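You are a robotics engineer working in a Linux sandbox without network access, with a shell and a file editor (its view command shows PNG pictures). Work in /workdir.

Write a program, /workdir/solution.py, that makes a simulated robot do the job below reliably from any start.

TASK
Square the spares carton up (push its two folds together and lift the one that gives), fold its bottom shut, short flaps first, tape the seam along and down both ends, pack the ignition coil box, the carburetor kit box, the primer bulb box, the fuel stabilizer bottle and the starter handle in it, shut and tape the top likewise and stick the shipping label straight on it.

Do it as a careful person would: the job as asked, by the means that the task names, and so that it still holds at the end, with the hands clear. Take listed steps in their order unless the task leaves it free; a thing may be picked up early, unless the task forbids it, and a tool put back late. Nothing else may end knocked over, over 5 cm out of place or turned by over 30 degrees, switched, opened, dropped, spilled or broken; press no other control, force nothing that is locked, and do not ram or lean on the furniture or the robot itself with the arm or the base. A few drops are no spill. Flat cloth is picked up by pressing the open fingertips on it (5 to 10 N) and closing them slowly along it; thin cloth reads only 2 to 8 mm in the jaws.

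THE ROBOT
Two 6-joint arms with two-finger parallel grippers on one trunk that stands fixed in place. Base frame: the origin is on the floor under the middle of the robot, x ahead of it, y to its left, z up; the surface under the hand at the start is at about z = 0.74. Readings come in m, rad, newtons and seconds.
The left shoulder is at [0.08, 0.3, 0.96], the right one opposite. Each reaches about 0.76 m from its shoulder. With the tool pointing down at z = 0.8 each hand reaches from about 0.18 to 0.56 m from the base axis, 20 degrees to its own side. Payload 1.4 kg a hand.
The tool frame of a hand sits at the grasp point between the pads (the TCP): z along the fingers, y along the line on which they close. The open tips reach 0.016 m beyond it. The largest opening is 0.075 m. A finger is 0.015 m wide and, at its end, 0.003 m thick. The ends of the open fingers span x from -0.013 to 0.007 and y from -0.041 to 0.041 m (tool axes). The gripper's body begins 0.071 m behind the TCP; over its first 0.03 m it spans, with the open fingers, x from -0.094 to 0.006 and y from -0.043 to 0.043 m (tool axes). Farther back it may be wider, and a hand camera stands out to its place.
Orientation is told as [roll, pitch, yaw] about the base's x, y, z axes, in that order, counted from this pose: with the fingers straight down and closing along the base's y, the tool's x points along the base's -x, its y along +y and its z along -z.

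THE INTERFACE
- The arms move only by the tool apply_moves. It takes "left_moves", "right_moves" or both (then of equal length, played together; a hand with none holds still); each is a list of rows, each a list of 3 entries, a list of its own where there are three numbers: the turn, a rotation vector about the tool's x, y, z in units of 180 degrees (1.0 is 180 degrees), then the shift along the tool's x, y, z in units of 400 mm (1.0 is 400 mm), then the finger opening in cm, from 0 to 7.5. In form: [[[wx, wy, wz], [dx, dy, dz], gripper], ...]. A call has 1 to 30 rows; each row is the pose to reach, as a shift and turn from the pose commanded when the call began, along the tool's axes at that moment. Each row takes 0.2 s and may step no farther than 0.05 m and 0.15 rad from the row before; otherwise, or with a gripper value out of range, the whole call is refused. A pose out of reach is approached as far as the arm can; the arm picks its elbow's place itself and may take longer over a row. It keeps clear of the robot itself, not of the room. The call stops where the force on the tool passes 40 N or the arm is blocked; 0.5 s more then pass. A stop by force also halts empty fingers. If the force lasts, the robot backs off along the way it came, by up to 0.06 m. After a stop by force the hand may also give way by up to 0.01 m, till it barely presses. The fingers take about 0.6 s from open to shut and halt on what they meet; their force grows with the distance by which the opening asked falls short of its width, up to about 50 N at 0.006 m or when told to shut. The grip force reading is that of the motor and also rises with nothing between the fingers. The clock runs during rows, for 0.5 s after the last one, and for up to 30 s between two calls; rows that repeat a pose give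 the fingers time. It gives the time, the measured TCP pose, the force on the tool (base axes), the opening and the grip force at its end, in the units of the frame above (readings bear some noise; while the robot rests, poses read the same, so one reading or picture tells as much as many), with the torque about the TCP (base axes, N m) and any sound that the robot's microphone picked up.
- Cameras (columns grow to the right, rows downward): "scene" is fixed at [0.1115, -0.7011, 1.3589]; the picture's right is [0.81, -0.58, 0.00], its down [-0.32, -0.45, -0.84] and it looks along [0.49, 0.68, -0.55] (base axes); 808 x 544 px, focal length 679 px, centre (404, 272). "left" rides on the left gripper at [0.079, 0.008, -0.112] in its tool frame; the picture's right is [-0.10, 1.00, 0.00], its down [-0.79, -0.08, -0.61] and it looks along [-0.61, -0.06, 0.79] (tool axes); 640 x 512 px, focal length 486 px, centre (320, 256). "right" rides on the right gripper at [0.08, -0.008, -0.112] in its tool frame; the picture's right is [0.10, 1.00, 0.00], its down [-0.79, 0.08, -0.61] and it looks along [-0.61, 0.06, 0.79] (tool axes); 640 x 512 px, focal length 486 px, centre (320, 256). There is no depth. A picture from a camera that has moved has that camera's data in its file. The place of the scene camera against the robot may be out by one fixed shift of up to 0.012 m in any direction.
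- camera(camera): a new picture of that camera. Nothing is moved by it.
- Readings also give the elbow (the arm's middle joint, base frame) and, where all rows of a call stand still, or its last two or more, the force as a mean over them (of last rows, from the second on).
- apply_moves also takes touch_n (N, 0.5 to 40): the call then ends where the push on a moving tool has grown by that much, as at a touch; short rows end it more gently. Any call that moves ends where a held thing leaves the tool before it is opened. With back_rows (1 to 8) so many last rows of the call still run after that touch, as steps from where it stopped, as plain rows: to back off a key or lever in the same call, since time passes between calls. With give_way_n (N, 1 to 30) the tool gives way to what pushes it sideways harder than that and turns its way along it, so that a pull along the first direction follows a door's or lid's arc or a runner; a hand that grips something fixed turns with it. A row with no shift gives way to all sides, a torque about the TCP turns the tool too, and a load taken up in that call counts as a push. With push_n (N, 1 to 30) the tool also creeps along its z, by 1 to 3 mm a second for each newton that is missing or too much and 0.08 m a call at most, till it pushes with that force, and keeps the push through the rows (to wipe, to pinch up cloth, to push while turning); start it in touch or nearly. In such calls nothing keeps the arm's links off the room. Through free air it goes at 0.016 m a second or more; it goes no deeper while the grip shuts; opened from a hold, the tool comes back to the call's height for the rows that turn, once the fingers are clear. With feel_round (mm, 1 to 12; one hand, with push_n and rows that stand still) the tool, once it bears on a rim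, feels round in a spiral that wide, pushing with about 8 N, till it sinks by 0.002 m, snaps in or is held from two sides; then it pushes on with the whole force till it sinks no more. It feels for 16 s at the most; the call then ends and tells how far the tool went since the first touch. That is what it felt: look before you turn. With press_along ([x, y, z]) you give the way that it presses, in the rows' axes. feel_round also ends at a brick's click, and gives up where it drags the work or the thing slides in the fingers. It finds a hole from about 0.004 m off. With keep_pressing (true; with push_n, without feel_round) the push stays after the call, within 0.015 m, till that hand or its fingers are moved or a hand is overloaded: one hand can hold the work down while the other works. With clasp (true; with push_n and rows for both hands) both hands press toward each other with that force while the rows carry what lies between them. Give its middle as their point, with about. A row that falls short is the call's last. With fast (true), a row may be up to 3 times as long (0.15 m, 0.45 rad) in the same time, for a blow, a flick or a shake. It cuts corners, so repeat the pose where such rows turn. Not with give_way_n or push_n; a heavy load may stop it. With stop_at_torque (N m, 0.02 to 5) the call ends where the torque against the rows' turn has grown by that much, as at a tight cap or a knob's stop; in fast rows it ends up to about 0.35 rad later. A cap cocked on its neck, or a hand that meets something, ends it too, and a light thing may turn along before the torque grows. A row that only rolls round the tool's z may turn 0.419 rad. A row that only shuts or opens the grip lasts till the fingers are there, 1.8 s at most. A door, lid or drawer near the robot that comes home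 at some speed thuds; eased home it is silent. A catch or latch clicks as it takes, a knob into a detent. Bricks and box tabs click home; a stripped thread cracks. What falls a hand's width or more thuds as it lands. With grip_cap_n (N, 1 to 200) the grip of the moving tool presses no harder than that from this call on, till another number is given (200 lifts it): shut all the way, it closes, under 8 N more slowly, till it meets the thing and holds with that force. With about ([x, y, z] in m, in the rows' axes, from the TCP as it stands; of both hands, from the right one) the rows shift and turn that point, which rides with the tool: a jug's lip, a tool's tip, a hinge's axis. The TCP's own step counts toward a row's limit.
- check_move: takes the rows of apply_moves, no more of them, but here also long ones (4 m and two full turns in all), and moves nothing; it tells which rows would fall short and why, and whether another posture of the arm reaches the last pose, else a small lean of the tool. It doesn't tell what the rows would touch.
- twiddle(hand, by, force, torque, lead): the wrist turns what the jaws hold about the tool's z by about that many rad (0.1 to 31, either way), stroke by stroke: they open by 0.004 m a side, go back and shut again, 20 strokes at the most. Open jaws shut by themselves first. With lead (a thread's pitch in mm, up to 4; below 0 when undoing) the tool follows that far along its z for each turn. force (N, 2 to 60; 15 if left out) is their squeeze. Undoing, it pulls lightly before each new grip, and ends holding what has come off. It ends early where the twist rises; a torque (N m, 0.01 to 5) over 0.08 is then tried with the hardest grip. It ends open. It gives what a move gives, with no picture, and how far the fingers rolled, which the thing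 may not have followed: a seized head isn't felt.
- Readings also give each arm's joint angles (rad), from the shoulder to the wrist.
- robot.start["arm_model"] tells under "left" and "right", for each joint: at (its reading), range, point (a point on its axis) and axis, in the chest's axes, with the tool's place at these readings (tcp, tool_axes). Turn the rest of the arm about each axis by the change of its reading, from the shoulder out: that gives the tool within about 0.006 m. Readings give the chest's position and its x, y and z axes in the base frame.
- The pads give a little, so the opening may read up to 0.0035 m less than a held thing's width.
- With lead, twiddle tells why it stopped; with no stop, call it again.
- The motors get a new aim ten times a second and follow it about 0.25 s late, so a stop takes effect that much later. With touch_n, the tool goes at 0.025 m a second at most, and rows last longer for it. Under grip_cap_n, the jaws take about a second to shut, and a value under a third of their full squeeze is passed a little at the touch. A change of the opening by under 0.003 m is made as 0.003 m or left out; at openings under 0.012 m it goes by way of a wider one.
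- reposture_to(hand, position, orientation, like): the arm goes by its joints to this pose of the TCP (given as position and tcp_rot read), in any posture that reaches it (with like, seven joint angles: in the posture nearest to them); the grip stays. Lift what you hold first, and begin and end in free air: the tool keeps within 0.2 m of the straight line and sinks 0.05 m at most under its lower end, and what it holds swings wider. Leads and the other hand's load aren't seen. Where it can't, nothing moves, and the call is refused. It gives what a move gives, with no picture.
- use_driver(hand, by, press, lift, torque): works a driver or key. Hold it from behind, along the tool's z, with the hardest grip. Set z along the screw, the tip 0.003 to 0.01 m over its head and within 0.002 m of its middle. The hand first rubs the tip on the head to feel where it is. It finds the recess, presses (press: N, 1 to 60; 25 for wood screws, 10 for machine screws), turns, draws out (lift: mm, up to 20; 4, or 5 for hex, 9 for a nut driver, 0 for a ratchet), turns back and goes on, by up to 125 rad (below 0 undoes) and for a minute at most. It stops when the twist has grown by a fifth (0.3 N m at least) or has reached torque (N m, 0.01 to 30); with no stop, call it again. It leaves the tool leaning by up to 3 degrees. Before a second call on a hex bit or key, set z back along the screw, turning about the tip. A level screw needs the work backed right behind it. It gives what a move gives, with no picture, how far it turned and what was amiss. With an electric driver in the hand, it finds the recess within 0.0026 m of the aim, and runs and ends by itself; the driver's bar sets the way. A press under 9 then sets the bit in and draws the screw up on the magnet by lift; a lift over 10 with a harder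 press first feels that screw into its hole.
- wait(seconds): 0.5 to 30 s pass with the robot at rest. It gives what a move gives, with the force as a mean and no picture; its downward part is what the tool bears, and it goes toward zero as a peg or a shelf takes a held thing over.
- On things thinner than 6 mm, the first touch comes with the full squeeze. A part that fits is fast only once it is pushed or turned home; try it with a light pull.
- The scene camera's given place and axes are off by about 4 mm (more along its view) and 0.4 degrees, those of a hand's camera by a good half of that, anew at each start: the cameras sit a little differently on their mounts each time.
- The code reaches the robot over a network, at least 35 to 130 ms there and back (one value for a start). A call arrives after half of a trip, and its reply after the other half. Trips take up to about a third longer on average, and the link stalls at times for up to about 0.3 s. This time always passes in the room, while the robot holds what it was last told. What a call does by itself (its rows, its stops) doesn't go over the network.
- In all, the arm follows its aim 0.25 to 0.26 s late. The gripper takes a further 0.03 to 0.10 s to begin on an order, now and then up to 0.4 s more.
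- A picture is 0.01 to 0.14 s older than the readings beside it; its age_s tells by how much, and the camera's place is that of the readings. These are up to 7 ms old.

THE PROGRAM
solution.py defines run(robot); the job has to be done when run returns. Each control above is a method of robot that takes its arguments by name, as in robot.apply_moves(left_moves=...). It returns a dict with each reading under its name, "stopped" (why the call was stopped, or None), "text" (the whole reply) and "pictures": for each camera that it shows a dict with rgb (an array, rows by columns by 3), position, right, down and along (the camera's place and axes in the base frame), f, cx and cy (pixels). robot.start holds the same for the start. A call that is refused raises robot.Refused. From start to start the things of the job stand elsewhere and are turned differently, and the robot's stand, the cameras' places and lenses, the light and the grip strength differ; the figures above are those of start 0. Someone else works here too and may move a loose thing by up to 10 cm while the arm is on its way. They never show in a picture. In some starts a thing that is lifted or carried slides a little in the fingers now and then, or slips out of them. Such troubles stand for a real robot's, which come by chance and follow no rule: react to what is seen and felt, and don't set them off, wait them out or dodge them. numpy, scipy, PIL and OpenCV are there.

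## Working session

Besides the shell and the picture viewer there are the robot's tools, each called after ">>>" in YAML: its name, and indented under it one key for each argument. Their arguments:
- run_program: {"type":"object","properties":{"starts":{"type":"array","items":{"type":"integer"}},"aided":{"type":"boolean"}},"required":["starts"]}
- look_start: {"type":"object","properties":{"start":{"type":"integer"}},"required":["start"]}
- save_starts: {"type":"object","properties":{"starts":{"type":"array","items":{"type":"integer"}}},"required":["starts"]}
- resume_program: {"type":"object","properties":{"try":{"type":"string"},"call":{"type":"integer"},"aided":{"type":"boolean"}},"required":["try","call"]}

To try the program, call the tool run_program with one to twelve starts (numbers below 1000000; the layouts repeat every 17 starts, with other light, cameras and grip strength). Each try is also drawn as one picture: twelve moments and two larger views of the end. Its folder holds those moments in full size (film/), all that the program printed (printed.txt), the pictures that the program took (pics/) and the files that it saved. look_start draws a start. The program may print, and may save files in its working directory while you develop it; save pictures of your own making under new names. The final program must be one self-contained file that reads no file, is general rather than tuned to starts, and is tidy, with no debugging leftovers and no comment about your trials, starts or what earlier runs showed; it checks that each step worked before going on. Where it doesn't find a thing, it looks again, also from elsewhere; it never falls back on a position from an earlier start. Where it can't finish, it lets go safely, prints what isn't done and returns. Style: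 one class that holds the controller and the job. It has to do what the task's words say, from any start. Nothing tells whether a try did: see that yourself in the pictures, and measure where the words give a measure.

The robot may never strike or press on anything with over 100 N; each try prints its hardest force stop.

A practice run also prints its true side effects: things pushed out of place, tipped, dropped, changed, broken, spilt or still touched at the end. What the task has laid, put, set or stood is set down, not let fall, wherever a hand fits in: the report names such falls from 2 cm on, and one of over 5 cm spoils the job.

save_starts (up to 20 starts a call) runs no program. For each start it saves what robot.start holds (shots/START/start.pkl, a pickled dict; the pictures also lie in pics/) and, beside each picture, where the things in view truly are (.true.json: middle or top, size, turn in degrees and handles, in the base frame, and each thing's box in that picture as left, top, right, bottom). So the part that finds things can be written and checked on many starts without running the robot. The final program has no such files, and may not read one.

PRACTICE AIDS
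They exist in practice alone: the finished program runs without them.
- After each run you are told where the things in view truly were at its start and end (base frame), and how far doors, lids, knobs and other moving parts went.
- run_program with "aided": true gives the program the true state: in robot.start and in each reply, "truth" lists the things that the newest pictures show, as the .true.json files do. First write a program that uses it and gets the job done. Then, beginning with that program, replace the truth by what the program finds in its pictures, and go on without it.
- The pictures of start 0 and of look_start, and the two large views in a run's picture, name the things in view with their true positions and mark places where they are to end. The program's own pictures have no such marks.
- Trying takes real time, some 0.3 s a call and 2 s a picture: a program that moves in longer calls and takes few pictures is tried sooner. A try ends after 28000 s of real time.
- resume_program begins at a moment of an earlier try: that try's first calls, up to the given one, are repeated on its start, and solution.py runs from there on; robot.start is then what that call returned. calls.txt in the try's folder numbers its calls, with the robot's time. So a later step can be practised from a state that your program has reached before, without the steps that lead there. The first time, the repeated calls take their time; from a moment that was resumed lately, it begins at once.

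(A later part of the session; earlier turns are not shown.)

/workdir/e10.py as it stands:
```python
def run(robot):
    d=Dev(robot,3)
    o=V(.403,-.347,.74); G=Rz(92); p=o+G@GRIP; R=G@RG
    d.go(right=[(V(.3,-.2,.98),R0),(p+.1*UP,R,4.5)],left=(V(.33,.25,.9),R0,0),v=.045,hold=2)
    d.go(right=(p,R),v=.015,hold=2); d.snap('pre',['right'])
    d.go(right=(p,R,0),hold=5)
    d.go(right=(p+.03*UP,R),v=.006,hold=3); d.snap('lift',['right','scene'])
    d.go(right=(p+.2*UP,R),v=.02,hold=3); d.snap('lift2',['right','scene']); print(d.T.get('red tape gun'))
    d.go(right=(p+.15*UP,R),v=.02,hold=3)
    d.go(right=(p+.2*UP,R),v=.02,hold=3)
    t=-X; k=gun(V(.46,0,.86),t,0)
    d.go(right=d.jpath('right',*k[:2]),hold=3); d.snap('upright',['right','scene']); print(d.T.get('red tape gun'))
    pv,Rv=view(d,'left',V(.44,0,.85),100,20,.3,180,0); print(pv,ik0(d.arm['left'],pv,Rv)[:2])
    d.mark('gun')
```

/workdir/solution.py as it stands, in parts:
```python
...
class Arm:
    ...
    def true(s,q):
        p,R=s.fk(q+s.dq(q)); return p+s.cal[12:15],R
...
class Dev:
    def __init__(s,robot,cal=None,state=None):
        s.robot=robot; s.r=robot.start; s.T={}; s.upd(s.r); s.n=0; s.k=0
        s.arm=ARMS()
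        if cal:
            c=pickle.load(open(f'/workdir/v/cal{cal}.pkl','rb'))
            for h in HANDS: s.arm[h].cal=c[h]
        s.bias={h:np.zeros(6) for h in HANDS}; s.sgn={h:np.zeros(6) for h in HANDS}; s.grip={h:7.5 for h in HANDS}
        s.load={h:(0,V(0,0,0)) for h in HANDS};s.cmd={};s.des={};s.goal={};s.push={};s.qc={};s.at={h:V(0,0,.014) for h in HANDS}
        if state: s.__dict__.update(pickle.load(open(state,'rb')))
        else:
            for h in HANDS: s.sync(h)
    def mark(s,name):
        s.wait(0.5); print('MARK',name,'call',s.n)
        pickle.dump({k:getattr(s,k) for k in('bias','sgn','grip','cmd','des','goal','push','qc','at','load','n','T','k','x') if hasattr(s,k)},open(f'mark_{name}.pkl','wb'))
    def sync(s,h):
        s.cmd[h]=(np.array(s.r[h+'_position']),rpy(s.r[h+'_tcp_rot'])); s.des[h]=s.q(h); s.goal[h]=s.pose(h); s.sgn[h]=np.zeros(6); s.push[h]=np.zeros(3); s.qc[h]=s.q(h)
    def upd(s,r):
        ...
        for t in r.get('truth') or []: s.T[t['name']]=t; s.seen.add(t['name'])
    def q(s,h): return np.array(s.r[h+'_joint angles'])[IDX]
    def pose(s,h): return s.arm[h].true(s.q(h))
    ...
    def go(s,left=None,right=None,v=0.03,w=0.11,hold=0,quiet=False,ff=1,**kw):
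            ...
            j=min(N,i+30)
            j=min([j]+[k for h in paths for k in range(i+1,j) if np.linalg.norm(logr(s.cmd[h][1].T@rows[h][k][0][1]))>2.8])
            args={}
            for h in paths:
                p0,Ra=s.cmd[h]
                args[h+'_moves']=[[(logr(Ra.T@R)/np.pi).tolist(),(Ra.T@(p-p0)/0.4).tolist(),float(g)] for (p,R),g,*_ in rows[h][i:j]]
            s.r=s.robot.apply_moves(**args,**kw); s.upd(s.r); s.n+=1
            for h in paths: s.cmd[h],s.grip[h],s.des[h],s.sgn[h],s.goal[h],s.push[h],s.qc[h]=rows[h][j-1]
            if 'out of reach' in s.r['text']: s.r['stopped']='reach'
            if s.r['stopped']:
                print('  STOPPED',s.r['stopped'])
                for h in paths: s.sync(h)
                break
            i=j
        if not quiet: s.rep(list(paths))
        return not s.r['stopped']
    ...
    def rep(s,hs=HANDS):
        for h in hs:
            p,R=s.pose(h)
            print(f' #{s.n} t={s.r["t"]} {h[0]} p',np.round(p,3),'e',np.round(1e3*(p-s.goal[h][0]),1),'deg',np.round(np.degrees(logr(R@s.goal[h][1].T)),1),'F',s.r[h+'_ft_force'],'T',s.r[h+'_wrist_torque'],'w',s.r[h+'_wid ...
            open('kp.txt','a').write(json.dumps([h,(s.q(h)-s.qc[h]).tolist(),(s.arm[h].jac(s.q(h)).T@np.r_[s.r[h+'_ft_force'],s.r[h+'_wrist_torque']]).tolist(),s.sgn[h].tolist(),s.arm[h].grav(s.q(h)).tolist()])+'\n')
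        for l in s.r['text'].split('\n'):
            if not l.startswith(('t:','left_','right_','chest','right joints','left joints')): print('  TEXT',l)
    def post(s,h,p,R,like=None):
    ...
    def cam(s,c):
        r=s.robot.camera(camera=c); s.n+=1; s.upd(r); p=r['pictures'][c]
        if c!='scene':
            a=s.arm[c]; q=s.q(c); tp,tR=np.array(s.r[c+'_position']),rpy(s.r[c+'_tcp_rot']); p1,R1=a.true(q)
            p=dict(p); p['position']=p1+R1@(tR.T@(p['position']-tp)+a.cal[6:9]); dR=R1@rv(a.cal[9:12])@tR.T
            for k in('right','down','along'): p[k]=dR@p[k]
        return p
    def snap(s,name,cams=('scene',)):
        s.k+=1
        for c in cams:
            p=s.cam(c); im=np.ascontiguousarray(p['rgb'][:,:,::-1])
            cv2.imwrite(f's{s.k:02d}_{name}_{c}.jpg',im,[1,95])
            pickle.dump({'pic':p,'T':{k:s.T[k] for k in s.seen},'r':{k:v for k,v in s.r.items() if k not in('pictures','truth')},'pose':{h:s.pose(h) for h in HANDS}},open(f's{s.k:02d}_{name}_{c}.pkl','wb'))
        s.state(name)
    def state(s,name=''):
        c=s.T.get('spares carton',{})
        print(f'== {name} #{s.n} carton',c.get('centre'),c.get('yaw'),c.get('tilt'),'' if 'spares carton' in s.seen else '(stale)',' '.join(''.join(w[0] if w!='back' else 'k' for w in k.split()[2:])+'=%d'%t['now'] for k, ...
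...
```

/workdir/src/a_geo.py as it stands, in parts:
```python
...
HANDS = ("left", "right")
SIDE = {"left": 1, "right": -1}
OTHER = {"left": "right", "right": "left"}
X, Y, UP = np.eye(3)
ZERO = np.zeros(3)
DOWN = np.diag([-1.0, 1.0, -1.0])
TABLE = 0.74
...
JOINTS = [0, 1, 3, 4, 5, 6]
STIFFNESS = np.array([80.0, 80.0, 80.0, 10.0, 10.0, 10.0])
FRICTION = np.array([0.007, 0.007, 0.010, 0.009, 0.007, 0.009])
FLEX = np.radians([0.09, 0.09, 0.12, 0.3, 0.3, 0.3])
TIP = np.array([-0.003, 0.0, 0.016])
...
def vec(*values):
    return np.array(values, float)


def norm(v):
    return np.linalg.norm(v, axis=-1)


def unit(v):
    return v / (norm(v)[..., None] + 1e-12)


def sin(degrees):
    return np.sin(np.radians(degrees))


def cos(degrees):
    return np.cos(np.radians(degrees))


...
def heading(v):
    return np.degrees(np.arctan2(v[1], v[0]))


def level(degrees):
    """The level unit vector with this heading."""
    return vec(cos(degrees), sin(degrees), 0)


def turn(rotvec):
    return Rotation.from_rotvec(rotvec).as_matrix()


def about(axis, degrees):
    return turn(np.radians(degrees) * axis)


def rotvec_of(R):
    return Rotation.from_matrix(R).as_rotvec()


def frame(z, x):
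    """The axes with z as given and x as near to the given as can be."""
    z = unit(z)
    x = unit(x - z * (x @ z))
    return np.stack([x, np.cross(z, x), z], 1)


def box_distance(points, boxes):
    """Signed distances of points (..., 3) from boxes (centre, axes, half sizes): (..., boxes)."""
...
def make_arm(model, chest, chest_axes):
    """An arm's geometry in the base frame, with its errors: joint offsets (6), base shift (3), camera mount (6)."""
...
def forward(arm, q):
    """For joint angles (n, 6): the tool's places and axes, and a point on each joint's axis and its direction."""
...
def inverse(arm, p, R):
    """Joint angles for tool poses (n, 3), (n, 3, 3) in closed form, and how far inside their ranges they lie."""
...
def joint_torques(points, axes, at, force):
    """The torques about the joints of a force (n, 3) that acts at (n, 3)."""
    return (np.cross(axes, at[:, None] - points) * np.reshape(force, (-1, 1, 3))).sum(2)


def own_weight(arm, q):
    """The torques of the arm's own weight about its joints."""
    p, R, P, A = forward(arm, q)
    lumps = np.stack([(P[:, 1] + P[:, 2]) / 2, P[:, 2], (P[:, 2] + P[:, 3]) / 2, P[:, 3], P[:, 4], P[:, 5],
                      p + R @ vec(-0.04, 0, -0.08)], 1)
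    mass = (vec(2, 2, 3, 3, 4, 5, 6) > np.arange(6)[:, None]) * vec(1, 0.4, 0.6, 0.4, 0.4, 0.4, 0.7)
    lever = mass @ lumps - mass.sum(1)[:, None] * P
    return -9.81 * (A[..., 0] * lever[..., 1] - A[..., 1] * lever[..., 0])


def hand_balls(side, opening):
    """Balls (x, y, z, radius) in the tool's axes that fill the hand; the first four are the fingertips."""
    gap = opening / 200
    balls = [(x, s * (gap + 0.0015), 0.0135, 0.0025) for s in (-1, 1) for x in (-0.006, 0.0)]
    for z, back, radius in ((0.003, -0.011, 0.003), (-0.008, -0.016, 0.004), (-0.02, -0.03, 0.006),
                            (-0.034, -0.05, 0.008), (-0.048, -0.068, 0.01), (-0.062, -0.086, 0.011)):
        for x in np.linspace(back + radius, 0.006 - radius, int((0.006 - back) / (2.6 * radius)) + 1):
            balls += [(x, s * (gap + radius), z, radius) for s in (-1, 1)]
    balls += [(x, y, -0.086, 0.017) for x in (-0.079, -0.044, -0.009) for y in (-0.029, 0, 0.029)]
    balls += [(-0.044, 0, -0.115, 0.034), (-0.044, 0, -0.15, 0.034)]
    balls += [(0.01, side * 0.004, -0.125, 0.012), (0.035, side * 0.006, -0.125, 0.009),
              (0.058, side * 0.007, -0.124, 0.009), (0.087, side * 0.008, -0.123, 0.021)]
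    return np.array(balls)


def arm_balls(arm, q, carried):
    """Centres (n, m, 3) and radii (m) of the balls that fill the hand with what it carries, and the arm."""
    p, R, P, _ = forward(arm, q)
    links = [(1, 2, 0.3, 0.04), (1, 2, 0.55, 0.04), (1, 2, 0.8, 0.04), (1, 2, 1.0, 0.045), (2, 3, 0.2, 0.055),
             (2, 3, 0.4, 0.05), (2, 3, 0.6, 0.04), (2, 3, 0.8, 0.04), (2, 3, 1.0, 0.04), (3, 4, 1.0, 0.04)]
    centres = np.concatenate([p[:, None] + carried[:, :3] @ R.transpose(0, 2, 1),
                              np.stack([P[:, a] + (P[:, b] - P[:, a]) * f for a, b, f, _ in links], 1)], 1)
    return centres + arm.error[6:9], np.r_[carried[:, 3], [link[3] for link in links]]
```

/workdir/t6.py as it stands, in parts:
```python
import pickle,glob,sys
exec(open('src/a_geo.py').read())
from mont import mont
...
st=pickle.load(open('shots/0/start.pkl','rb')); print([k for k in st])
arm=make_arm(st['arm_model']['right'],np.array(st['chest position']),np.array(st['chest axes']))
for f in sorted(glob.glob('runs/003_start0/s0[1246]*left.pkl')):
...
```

View /workdir/v/a.png

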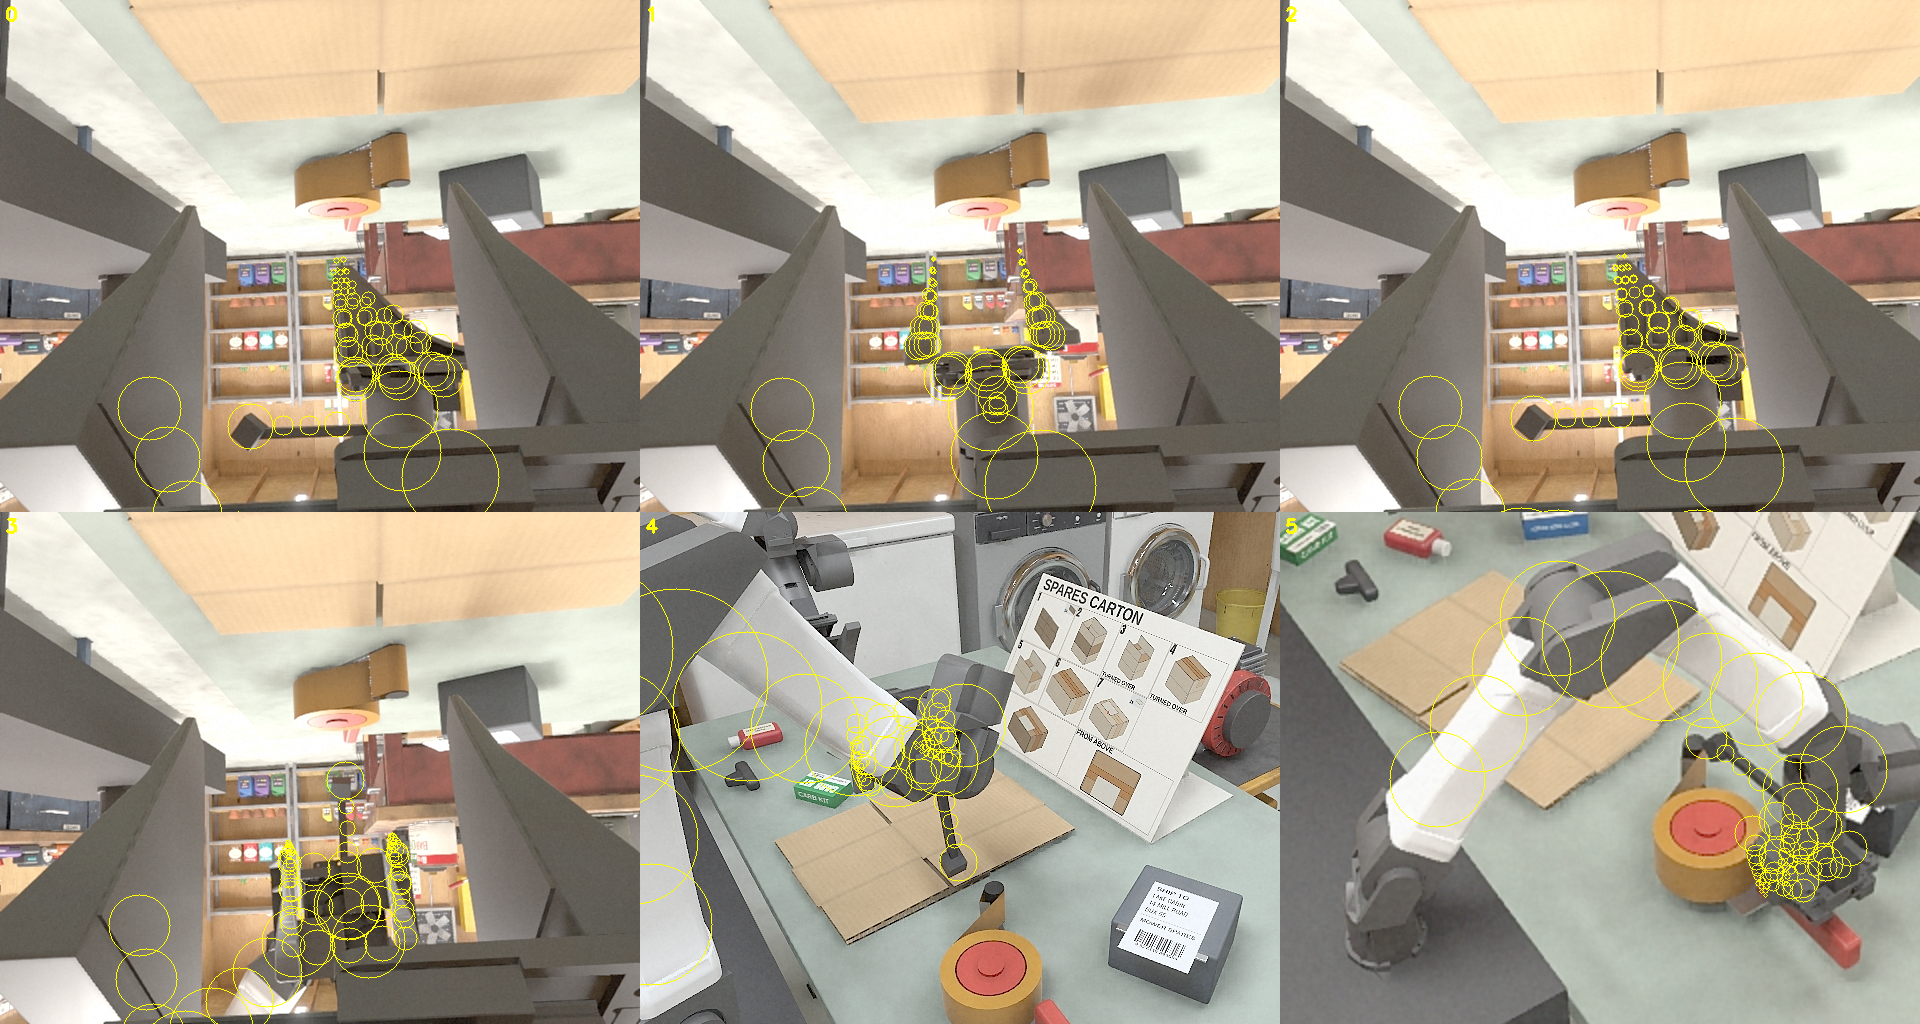

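```bash
cd /workdir && python3 - <<'E'
s=open('src/a_geo.py').read()
i=s.index("    p, R, P, _ = forward(arm, q)\n    links")
s=s[:i]+'''    p, R, P, A = forward(arm, q)
    upper, fore = P[:, 2] - P[:, 1], P[:, 3] - P[:, 2]
    crank = 0.06 * unit(np.cross(fore, A[:, 1]))
    wrist = p + R @ vec(-0.044, 0, -0.167)
    links = [P[:, 1] + f * upper for f in (0.3, 0.55, 0.8, 1.0)]
    links += [P[:, 2] + f * fore + (1 - f) * crank for f in (0.2, 0.4, 0.6, 0.8, 1.0)]
    links += [(P[:, 3] + wrist) / 2, wrist + 0.055 * unit(P[:, 4] - wrist)]
    centres = np.concatenate([p[:, None] + carried[:, :3] @ R.transpose(0, 2, 1), np.stack(links, 1)], 1)
    return centres + arm.error[6:9], np.r_[carried[:, 3], 0.04, 0.04, 0.04, 0.048, 0.048, np.full(6, 0.038)]


def tool_turns(step=10, rolls=24):
    """Tool orientations spread evenly over all that point down or about level."""
    count = int(41253 / step ** 2)
    height = 1 - 2 * (np.arange(count) + 0.5) / count
    return np.array([frame(level(137.508 * i) * np.sqrt(1 - h * h) + h * UP, X + 0.01 * Y) for i, h in enumerate(height)
                     if h < 0.1])[:, None].__matmul__(turn(np.outer(np.arange(rolls) * 2 * np.pi / rolls, UP))).reshape(-1, 3, 3)


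def touching(point, normal, R):
    """The TCP's place at which the shut fingertips, turned as R (..., 3, 3), touch a face at this point."""
    reach = 0.004 * np.abs(normal @ R[..., 0].T) + 0.003 * np.abs(normal @ R[..., 1].T)
    return point - R @ TIP + np.multiply.outer(reach, normal)
'''
s=s.replace('''    return np.array([frame(level(137.508 * i) * np.sqrt(1 - h * h) + h * UP, X + 0.01 * Y) for i, h in enumerate(height)
                     if h < 0.1])[:, None].__matmul__(turn(np.outer(np.arange(rolls) * 2 * np.pi / rolls, UP))).reshape(-1, 3, 3)
''','''    aims = [frame(level(137.508 * i) * np.sqrt(1 - h * h) + h * UP, X + 0.01 * Y) for i, h in enumerate(height) if h < 0.1]
    return (np.array(aims)[:, None] @ turn(np.outer(np.arange(rolls) * 2 * np.pi / rolls, UP))).reshape(-1, 3, 3)
''')
open('src/a_geo.py','w').write(s)
E
cat > src/b_things.py <<'E'


# ---------------------------------------------------------------- the things of the job

LENGTH, WIDTH, HEIGHT, CARD, FLAP = 0.21, 0.15, 0.096, 0.0035, 0.075
BOTTOM, TOP = 0, 1
LONG, SHORT = (0, 2), (1, 3)
FURNITURE = [(vec(0.5, 0, TABLE - 0.05), np.eye(3), vec(0.6, 0.9, 0.05)),
             (vec(0.05, 0, 0.8), np.eye(3), vec(0.125, 0.445, 0.065)),
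             (vec(0.02, 0, 1.3), np.eye(3), vec(0.05, 0.05, 0.5))]

# The tape gun as it lies on its side: x from the handle to the roller, z up from the table.
ROLLER, ROLLER_RADIUS = vec(0.1425, -0.048, 0.031), 0.012
ROLL, HANDLE = vec(0.039, 0.008, 0.031), vec(-0.0875, -0.0185, 0.0285)
GUN_BOXES = [(HANDLE, np.eye(3), vec(0.066, 0.011, 0.017)), (ROLL, np.eye(3), vec(0.05, 0.05, 0.027)),
             (vec(0.115, -0.027, 0.028), about(UP, -40), vec(0.047, 0.017, 0.028))]
GUN_GRIP, GUN_GRIP_TURN = vec(-0.043, -0.0185, 0.024), about(Y, -18) @ np.diag([1.0, -1.0, -1.0])
GUN_WEIGHT, GUN_MIDDLE = 4.5, vec(0.022, -0.006, 0.028)


def make_carton(origin, axes, skew=90.0, flaps=None):
    """A carton: x along it, z to its top, the front wall at +y. Flaps: bottom and top of front, right, back, left."""
    return SimpleNamespace(origin=origin, axes=axes, skew=skew, flaps=np.zeros((2, 4)) if flaps is None else flaps)


def altered(thing, **changes):
    return SimpleNamespace(**{**vars(thing), **changes})


def walls(carton):
    """For each wall: its middle, the direction along it, the direction into the carton and half its length."""
    rise = WIDTH * vec(cos(carton.skew), -sin(carton.skew), 0)
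    a, b = vec(-LENGTH / 2, WIDTH / 2, 0), vec(LENGTH / 2, WIDTH / 2, 0)
    corners = carton.origin + np.array([a, b, b + rise, a + rise, a]) @ carton.axes.T
    along = unit(np.diff(corners, axis=0))
    inward = np.cross(along, carton.axes[:, 2])
    return (corners[:-1] + corners[1:]) / 2 - inward * CARD / 2, along, inward, vec(LENGTH, WIDTH, LENGTH, WIDTH) / 2


def flap_frame(carton, end, wall, angle):
    """A flap's hinge, the direction from there to its edge, and its outer face's normal."""
    middle, _, inward, _ = walls(carton)
    out = (2 * end - 1) * carton.axes[:, 2]
    hinge = middle[wall] + out * (HEIGHT / 2 - CARD * (wall % 2))
    return hinge, out * cos(angle) + inward[wall] * sin(angle), out * sin(angle) - inward[wall] * cos(angle)


def panels(carton):
    """The four walls, the four bottom flaps and the four top flaps as boxes."""
    middle, along, inward, half = walls(carton)
    z, rim = carton.axes[:, 2], HEIGHT / 2 - CARD * (np.arange(4) % 2)
    boxes = [(middle[i], np.stack([along[i], z, inward[i]], 1), vec(half[i], rim[i], CARD / 2)) for i in range(4)]
    for end, i in product((BOTTOM, TOP), range(4)):
        out, c, s = (2 * end - 1) * z, cos(carton.flaps[end, i]), sin(carton.flaps[end, i])
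        edge = out * c + inward[i] * s
        boxes.append((middle[i] + out * rim[i] + edge * FLAP / 2, np.stack([along[i], edge, out * s - inward[i] * c], 1),
                      vec(half[i] - 0.003, FLAP / 2, CARD / 2)))
    return boxes


def lowest(boxes):
    return min(c[2] - np.abs(R[2]) @ half for c, R, half in boxes)


def standing(carton, **changes):
    """The carton, changed, at the height at which it rests on the table."""
    carton = altered(carton, **changes)
    return altered(carton, origin=carton.origin + (TABLE - lowest(panels(carton))) * UP)


def gun_balls():
    """Balls that fill the gun, in the axes of the tool that holds it."""
    balls = [(*(HANDLE + x * X), 0.018) for x in (-0.05, -0.02, 0.01, 0.04)]
    balls += [(*(ROLL + 0.036 * level(a) + z * UP), 0.018) for a in range(0, 360, 45) for z in (-0.012, 0.012)]
    balls += [(*(ROLLER + vec(x, y, z)), 0.012) for x, y in ((0, 0), (-0.022, 0.016), (-0.045, 0.025))
              for z in (-0.018, 0, 0.014)]
    balls = np.array(balls)
    return np.c_[(balls[:, :3] - GUN_GRIP) @ GUN_GRIP_TURN, balls[:, 3]]


def gun_pose(roller, travel, lean):
    """The tool pose that puts the roller here, rolling along travel, with the gun's nose leading by lean degrees."""
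    axes = frame(np.cross(UP, travel), travel * sin(lean) - UP * cos(lean))
    return roller + axes @ (GUN_GRIP - ROLLER), axes @ GUN_GRIP_TURN
E
cat > src/d_move.py <<'E'


class Packer:
    """The controller of both arms, and the job."""

    def __init__(self, robot):
        self.robot, self.reading = robot, robot.start
        chest, chest_axes = np.array(self.reading["chest position"]), np.array(self.reading["chest axes"])
        self.arm = {h: make_arm(self.reading["arm_model"][h], chest, chest_axes) for h in HANDS}
        self.hand = {h: SimpleNamespace(grip=7.5, contact=TIP, weight=0.0, middle=ZERO, held=np.zeros((0, 4)))
                     for h in HANDS}
        self.turns, self.random = tool_turns(), np.random.default_rng(0)
        self.things, self.carton = {}, None
        for h in HANDS:
            self.resync(h)

    # ------------------------------------------------------------ where the arms are

    def angles(self, h):
        return np.array(self.reading[h + "_joint angles"])[JOINTS]

    def read_pose(self, h):
        turned = Rotation.from_euler("xyz", self.reading[h + "_tcp_rot"]).as_matrix()
        return np.array(self.reading[h + "_position"]), turned @ DOWN

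    def load_torques(self, h, q, push):
        """The torques about the joints of what the hand carries and of the answer to its push."""
        hand = self.hand[h]
        p, R, P, A = forward(self.arm[h], q)
        return joint_torques(P, A, p + R @ hand.middle, -hand.weight * UP) - joint_torques(P, A, p + R @ hand.contact, push)

    def posture(self, h):
        """The joint angles as they truly are."""
        arm, q = self.arm[h], self.angles(h)
        return q + arm.error[:6] + FLEX * (own_weight(arm, q) + self.load_torques(h, q, self.hand[h].push))[0]

    def pose_at(self, h, q):
        p, R, _, _ = forward(self.arm[h], q)
        return p[0] + self.arm[h].error[6:9], R[0]

    def pose(self, h):
        return self.pose_at(h, self.posture(h))

    def aim(self, h):
        return self.pose_at(h, self.hand[h].q)

    def point(self, h):
        """Where the point that the hand works with is."""
        p, R = self.pose(h)
        return p + R @ self.hand[h].contact

    def solve(self, h, p, R):
        return inverse(self.arm[h], p - self.arm[h].error[6:9], R)

    def resync(self, h):
        hand = self.hand[h]
        hand.push, hand.lag, hand.trim = ZERO, np.zeros(6), np.zeros(6)
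        hand.q, hand.command = self.posture(h), self.read_pose(h)

    # ------------------------------------------------------------ moving

    def play(self, rows, **options):
        """Runs {hand: (postures, grips, pushes)}, with aims that make up for load, friction and the arms' errors."""
        aims, lags = {}, {}
        for h, (q, grip, push) in rows.items():
            arm, hand = self.arm[h], self.hand[h]
            load, lags[h] = self.load_torques(h, q, push), [hand.lag]
            for step in np.diff(q, axis=0, prepend=[hand.q]):
                lags[h].append(np.clip(lags[h][-1] + step / 0.002, -1, 1))
            motors = (q - arm.error[:6] - FLEX * (own_weight(arm, q) + load) - load / STIFFNESS
                      + FRICTION * lags[h][1:] + hand.trim)
            p, R, _, _ = forward(arm, np.clip(motors, arm.range[:, 0] + 0.01, arm.range[:, 1] - 0.01))
            aims[h] = np.r_[[hand.command[0]], p], np.r_[[hand.command[1]], R]
        shifts = {h: np.diff(p, axis=0) for h, (p, _) in aims.items()}
        turns = {h: rotvec_of(R[:-1].transpose(0, 2, 1) @ R[1:]) for h, (_, R) in aims.items()}
        parts = np.max([np.maximum(norm(shifts[h]) / 0.048, norm(turns[h]) / 0.145) for h in rows], 0).astype(int) + 1
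        index, share = np.repeat(np.arange(len(parts)), parts), np.concatenate([np.arange(1, n + 1) / n for n in parts])
        aims = {h: (p[index] + shifts[h][index] * share[:, None], R[index] @ turn(turns[h][index] * share[:, None]))
                for h, (p, R) in aims.items()}
        first = 0
        while first < len(index):
            steps = {}
            for h, (p, R) in aims.items():
                p0, R0 = self.hand[h].command
                steps[h] = rotvec_of(R0.T @ R[first:first + 30]) / np.pi, (p[first:first + 30] - p0) @ R0 / 0.4
            wide = np.flatnonzero(np.max([norm(w) for w, _ in steps.values()], 0) > 0.9)
            count = wide[0] if len(wide) else min(30, len(index) - first)
            self.reading = self.robot.apply_moves(**options, **{
                h + "_moves": [[w[k].tolist(), d[k].tolist(), float(rows[h][1][index[first + k]])] for k in range(count)]
                for h, (w, d) in steps.items()})
            first += count
            for h, (q, grip, push) in rows.items():
                hand, k = self.hand[h], index[first - 1]
                hand.q, hand.grip, hand.push, hand.lag = q[k], grip[k], push[k], lags[h][k + 1]
                hand.command = aims[h][0][first - 1], aims[h][1][first - 1]
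            if self.reading["stopped"] or "out of reach" in self.reading["text"]:
                for h in rows:
                    self.resync(h)
                return False
        return True

    def move(self, ways, speed=0.12, hold=0, **options):
        """Moves along straight lines through {hand: [(p, R, grip, push), ...]}; what is left out or None stays."""
        last = {h: (*self.aim(h), self.hand[h].grip, self.hand[h].push) for h in ways}
        rows = {h: [] for h in ways}
        for i in range(max(len(way) for way in ways.values())):
            ends = {}
            for h, way in ways.items():
                given = (*way[min(i, len(way) - 1)], None, None, None)
                ends[h] = [old if new is None else new for old, new in zip(last[h], given)]
            turns = {h: rotvec_of(last[h][1].T @ ends[h][1]) for h in ways}
            count = 1 + int(max(max(norm(ends[h][0] - last[h][0]) / (0.2 * speed), norm(turns[h]) / min(0.12, 2 * speed),
                                    norm(ends[h][3] - last[h][3]) / 2.5) for h in ways))
            for h, share in product(ways, np.arange(1, count + 1) / count):
                (p0, R0, _, f0), (p1, _, grip, f1) = last[h], ends[h]
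                rows[h].append((p0 + (p1 - p0) * share, R0 @ turn(turns[h] * share), grip, f0 + (f1 - f0) * share))
            last = ends
        for h in ways:
            p, R, grip, push = (np.array(part) for part in zip(*rows[h] + rows[h][-1:] * hold))
            q, margin = self.solve(h, p, R)
            if margin.min() < -0.04:
                raise RuntimeError(f"the {h} hand can't reach where it has to go")
            rows[h] = q, grip, push
        return self.play(rows, **options)

    def settle(self, *hands, within=0.0012):
        """Trims the aims till the hands have come to rest where they should."""
        for _ in range(3):
            rows = {}
            for h in hands:
                hand, (p, R) = self.hand[h], self.aim(h)
                if norm(self.point(h) - p - R @ hand.contact) > within:
                    miss = hand.q - self.posture(h)
                    hand.trim = hand.trim + np.where(np.abs(miss) > 0.0015, miss, 0)
                    rows[h] = np.array([hand.q] * 2), [hand.grip] * 2, np.array([hand.push] * 2)
            if not rows or not self.play(rows):
                return

    def wait(self, seconds):
        self.reading = self.robot.wait(seconds=seconds)

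    # ------------------------------------------------------------ keeping clear

    def obstacles(self, *without):
        things = {**self.things, "carton": panels(self.carton) if self.carton else []}
        return FURNITURE + [box for name, boxes in things.items() if name not in without for box in boxes]

    def balls(self, h, q=None, grip=None):
        hand = self.hand[h]
        carried = np.r_[hand_balls(SIDE[h], hand.grip if grip is None else grip), hand.held]
        return arm_balls(self.arm[h], hand.q if q is None else q, carried)

    @staticmethod
    def gaps(balls, boxes, other=None):
        """How far each ball (n, m) is from the boxes and from the other arm's balls."""
        centres, radii = balls
        low, high = centres.min((0, 1)) - 0.09, centres.max((0, 1)) + 0.09
        near = [b for b in boxes if (np.abs(b[0] - (low + high) / 2) < (high - low) / 2 + np.abs(b[1]) @ b[2]).all()]
        gap = box_distance(centres, near).min(-1) if near else np.full(centres.shape[:2], 0.1)
        if other is not None:
            there, sizes = other[0][0], other[1]
            square = (centres ** 2).sum(-1)[..., None] - 2 * centres @ there.T + (there ** 2).sum(-1)
            gap = np.minimum(gap, (np.sqrt(np.maximum(square, 0)) - sizes).min(-1) - 0.008)
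        return gap - radii

    def ease(self, h, p, R, grip, boxes, touched=(), other=None):
        """Rates tool poses: 1 and more is at ease, under 0 is out of reach or in the way of something.

        The fingertips may touch the boxes named so, and the rest of the hand needs less room the nearer it is to them."""
        q, margin = self.solve(h, p, R)
        rating = (margin - 0.02) / 0.12
        for chunk in np.array_split(np.flatnonzero(rating > 0), 1 + (rating > 0).sum() // 200):
            if len(chunk):
                balls = self.balls(h, q[chunk], grip)
                away = norm(balls[0][0][:, None] - balls[0][0][:4]).min(1)
                need = np.minimum(0.002 + 0.2 * away, 0.015)
                room = np.minimum(self.gaps(balls, boxes, other) / np.maximum(need, 0.006),
                                  np.where(away > 0, (self.gaps(balls, touched) + 0.001) / need, 9))
                rating[chunk] = np.minimum(rating[chunk], room.min(1))
        return rating

    def best(self, h, stages, costs, grip=0):
        """The best candidate and its worth. A stage: the candidates' poses, the boxes to avoid and to touch, other balls."""
        rating = np.full(len(costs), 1.3)
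        for p, R, *_ in stages:
            rating = np.minimum(rating, (self.solve(h, p, R)[1] - 0.02) / 0.12)
        order = np.argsort(costs - rating)
        order = order[rating[order] > 0]
        found, worth = None, -np.inf
        for first in range(0, len(order), 150):
            keep = order[first:first + 150]
            for p, R, *around in stages:
                keep = keep[(rating[keep] > 0) & (rating[keep] - costs[keep] > worth)]
                if len(keep):
                    rating[keep] = np.minimum(rating[keep], self.ease(h, p[keep], R[keep], grip, *around))
            for k in keep[rating[keep] > 0]:
                if rating[k] - costs[k] > worth:
                    found, worth = k, rating[k] - costs[k]
        return found, worth

    def route(self, h, goal, grip, without=()):
        """Postures that lead to the goal posture clear of everything, or None."""
        start, boxes, other = self.hand[h].q, self.obstacles(*without), self.balls(OTHER[h])
        grip = max(grip, self.hand[h].grip)
        ends = self.balls(h, np.array([start, goal]), grip)
        end_gaps = self.gaps(ends, boxes, other)

        def line(a, b):
            return np.linspace(a, b, int(np.abs(b - a).max() / 0.04) + 2)[1:]

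        def clear(a, b):
            balls = self.balls(h, line(a, b), grip)
            need = np.min([gap - 0.002 + 0.15 * norm(balls[0] - at) for at, gap in zip(ends[0], end_gaps)], 0)
            return (self.gaps(balls, boxes, other) > np.minimum(need, 0.022)).all()

        def around(q):
            p, R = self.pose_at(h, q)
            shifts = [ZERO] + [d * way for d in (0.04, 0.08, 0.15) for way in (UP, -R[:, 2], unit(UP - R[:, 2]))]
            near, margin = self.solve(h, p + np.array(shifts), np.array([R] * len(shifts)))
            return [q] + [n for n in near[1:][margin[1:] > 0.02] if clear(q, n)]

        def length(nodes):
            return np.abs(np.diff(nodes, axis=0) * vec(2, 2, 1.5, 1, 1, 0.8)).max(1).sum()

        if clear(start, goal):
            return line(start, goal)
        outs, ins, limits = around(start), around(goal), self.arm[h].range
        ways = [[start, a, b, goal] for a in outs for b in ins]
        for spread in [0] + [0.3] * 3 + [0.6] * 4:
            if spread:
                vias = np.clip((start + goal) / 2 + self.random.normal(vec(0, -0.3, -0.3, 0.3, 0, 0), spread, (40, 6)),
                               limits[:, 0] + 0.1, limits[:, 1] - 0.1)
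                vias = vias[self.gaps(self.balls(h, vias, grip), boxes, other).min(1) > 0.03]
                ways = [[start, outs[self.random.integers(len(outs))], via, ins[self.random.integers(len(ins))], goal]
                        for via in vias]
            for way in sorted(ways, key=length):
                if all(clear(a, b) for a, b in zip(way[1:-2], way[2:-1])):
                    return np.concatenate([line(a, b) for a, b in zip(way, way[1:])])
        return None

    def travel(self, h, p, R, grip=None, without=()):
        """Takes a hand to a pose through free air."""
        hand = self.hand[h]
        grip = hand.grip if grip is None else grip
        goal, margin = self.solve(h, p, R)
        for _ in range(3):
            way = self.route(h, goal[0], grip, without) if margin[0] > -0.02 else None
            if way is None:
                break
            way = np.r_[[hand.q], way]
            places, axes, _, _ = forward(self.arm[h], way)
            steps = np.max([norm(np.diff(places, axis=0)) / 0.045, np.abs(np.diff(way, axis=0)).max(1) / 0.14,
                            norm(rotvec_of(axes[:-1].transpose(0, 2, 1) @ axes[1:])) / 0.135], 0)
            run = np.r_[0, np.cumsum(steps + 1e-9)]
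            at = np.r_[np.linspace(0, max(run[-1] - 0.4, 0), int(run[-1]) + 2)[1:], run[-1]]
            q = np.stack([np.interp(at, run, joint) for joint in way.T], 1)
            hand.trim = np.zeros(6)
            if self.play({h: (q, [grip] * len(q), np.zeros((len(q), 3)))}):
                return
        raise RuntimeError(f"the {h} hand found no free way")
E
cat > src/z_dev.py <<'E'


import pickle, os, time as _time
np.set_printoptions(precision=4, suppress=True, linewidth=220)
_LOG = open("log.txt", "w") if os.getcwd() != "/workdir" else __import__("sys").stdout
def print(*a): _LOG.write(" ".join(str(x) for x in a) + "\n"); _LOG.flush()
WN = ["front", "right", "back", "left"]
class Spy:
    def __init__(s, robot, dev): s.robot, s.dev, s.start, s.Refused = robot, dev, robot.start, robot.Refused
    def __getattr__(s, name):
        def call(**kw):
            r = getattr(s.robot, name)(**kw); s.dev.n += 1; s.dev.upd(r)
            if r.get("stopped") or "out of reach" in r.get("text", ""): print("  STOP", s.dev.n, r.get("stopped"), [l for l in r["text"].split("\n") if not l.startswith(("t:", "left_", "right_", "chest"))])
            elif name != "camera":
                x = [l for l in r["text"].split("\n") if not l.startswith(("t:", "left_", "right_", "chest", "right joints", "left joints"))]
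                if x: print("  TEXT", s.dev.n, x)
            return r
        return call
class Dev(Packer):
    def __init__(s, robot, state=None, cal=None):
        s.n = 0; s.k = 0; s.T = {}; s.upd(robot.start)
        start = robot.start
        if "arm_model" not in start: start["arm_model"] = pickle.load(open("/workdir/shots/3/start.pkl", "rb"))["arm_model"]
        super().__init__(Spy(robot, s))
        if state: s.__dict__.update(pickle.load(open(state, "rb")))
        if cal:
            c = pickle.load(open(f"/workdir/v/cal{cal}.pkl", "rb"))
            for h in HANDS: s.arm[h].error = np.r_[c[h][:6], c[h][12:], c[h][6:12]]; s.resync(h)
    def upd(s, r):
        if r.get("truth"): s.seen = {t["name"]: t for t in r["truth"]}; s.T.update(s.seen)
    def mark(s, name):
        s.wait(0.5); print("MARK", name, "call", s.n, "t", s.reading["t"])
        pickle.dump({k: v for k, v in s.__dict__.items() if k not in ("robot", "reading", "turns")}, open(f"mark_{name}.pkl", "wb"))
    def true_carton(s, T=None):
        T = s.seen if T is None else T
        c = altered(s.carton) if s.carton else make_carton(ZERO, np.eye(3)); c.flaps = c.flaps.copy(); names = {"spares carton": 0}
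        for i, w in enumerate(WN):
            if i: names[f"spares carton {w} wall"] = i
            for e, en in enumerate(("bottom", "top")):
                n = f"spares carton {w} {en} flap"; names[n] = 4 + 4 * e + i
                if n in T: c.flaps[e, i] = T[n]["now"]
            if i and f"spares carton {w} wall" in T: a = T[f"spares carton {w} wall"]["now"]; c.skew = 180 - a if i == 2 else a
        c0 = altered(c, origin=ZERO, axes=np.eye(3)); P = panels(c0); A, B = [], []
        for n, k in names.items():
            if n in T:
                A.append(P[k][0]); B.append(T[n]["centre"])
                if k >= 4: A.append(flap_frame(c0, k // 4 - 1, k % 4, 0)[0]); B.append(T[n]["pivot"])
        if len(A) < 4: return None
        A, B = np.array(A), np.array(B); R = Rotation.align_vectors(B - B.mean(0), A - A.mean(0))[0].as_matrix()
        c.axes, c.origin = R, B.mean(0) - R @ A.mean(0); c.seen = [k for n, k in names.items() if n in T]
        return c
    def show(s, c):
        if c is None: return "unseen"
        z = c.axes[:, 2]; f = lambda e: " ".join("%d" % c.flaps[e, i] if 4 + 4 * e + i in getattr(c, "seen", range(12)) else "?" for i in range(4))
        return f"at {c.origin.round(3)} x {heading(c.axes[:, 0]):.1f} z {z.round(2)} skew {c.skew:.0f} bot [{f(0)}] top [{f(1)}]"
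    def rep(s, *hands):
        for h in hands or HANDS:
            (p, R), (a, Ra) = s.pose(h), s.aim(h)
            print(f"  #{s.n} t={s.reading['t']} {h[0]} pt", s.point(h).round(3), "e", (1e3 * (s.point(h) - a - Ra @ s.hand[h].contact)).round(1), "deg", np.degrees(rotvec_of(R @ Ra.T)).round(1), "F", s.reading[h + "_ft_force"], "w", s.reading[h + "_width"])
    def snap(s, name, *cams):
        s.k += 1; T = {}
        for c in cams or ("scene",):
            p = s.robot.camera(camera=c)["pictures"][c]; T.update(s.seen)
            cv2.imwrite(f"s{s.k:02d}_{name}_{c}.jpg", np.ascontiguousarray(p["rgb"][:, :, ::-1]), [1, 93])
        c = s.true_carton(T); print("==", name, f"#{s.n}", s.show(c)); return c
    def true_things(s):
        for n, t in s.T.items():
            if "size" in t and "centre" in t and "carton" not in n and n not in ("shipping label", "leaflet", "red tape gun"):
                s.things[n] = [(np.array(t["centre"]), about(UP, t["yaw"]), np.array(t["size"]) / 2)]
E
cat > b2.sh <<'E'
#!/bin/bash
cat src/[a-y]_*.py src/z_dev.py "$@" > solution.py; python3 -m py_compile solution.py
E
chmod +x b2.sh; grep -h -A0 leaflet runs/022_start3/*.txt | head -3; python3 - <<'E'
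import json,glob
seen=set()
for f in sorted(glob.glob('/workdir/shots/*/pics/*.true.json')):
    for t in json.load(open(f))['things']:
        if t['name'] in('leaflet',) and f.split('/')[3] not in seen: seen.add(f.split('/')[3]); print(f.split('/')[3],t)
import pickle
for f in glob.glob('/workdir/runs/022_start3/s12*.pkl'): print(pickle.load(open(f,'rb'))['T'].get('leaflet'))
E
```

```text
15 {'name': 'leaflet', 'centre': [0.486, -0.49, 0.873], 'size': [0.42, 0.193, 0.265], 'yaw': -137.0, 'tilt': 0, 'foot_top_z': [0.74, 1.005]}
None
```

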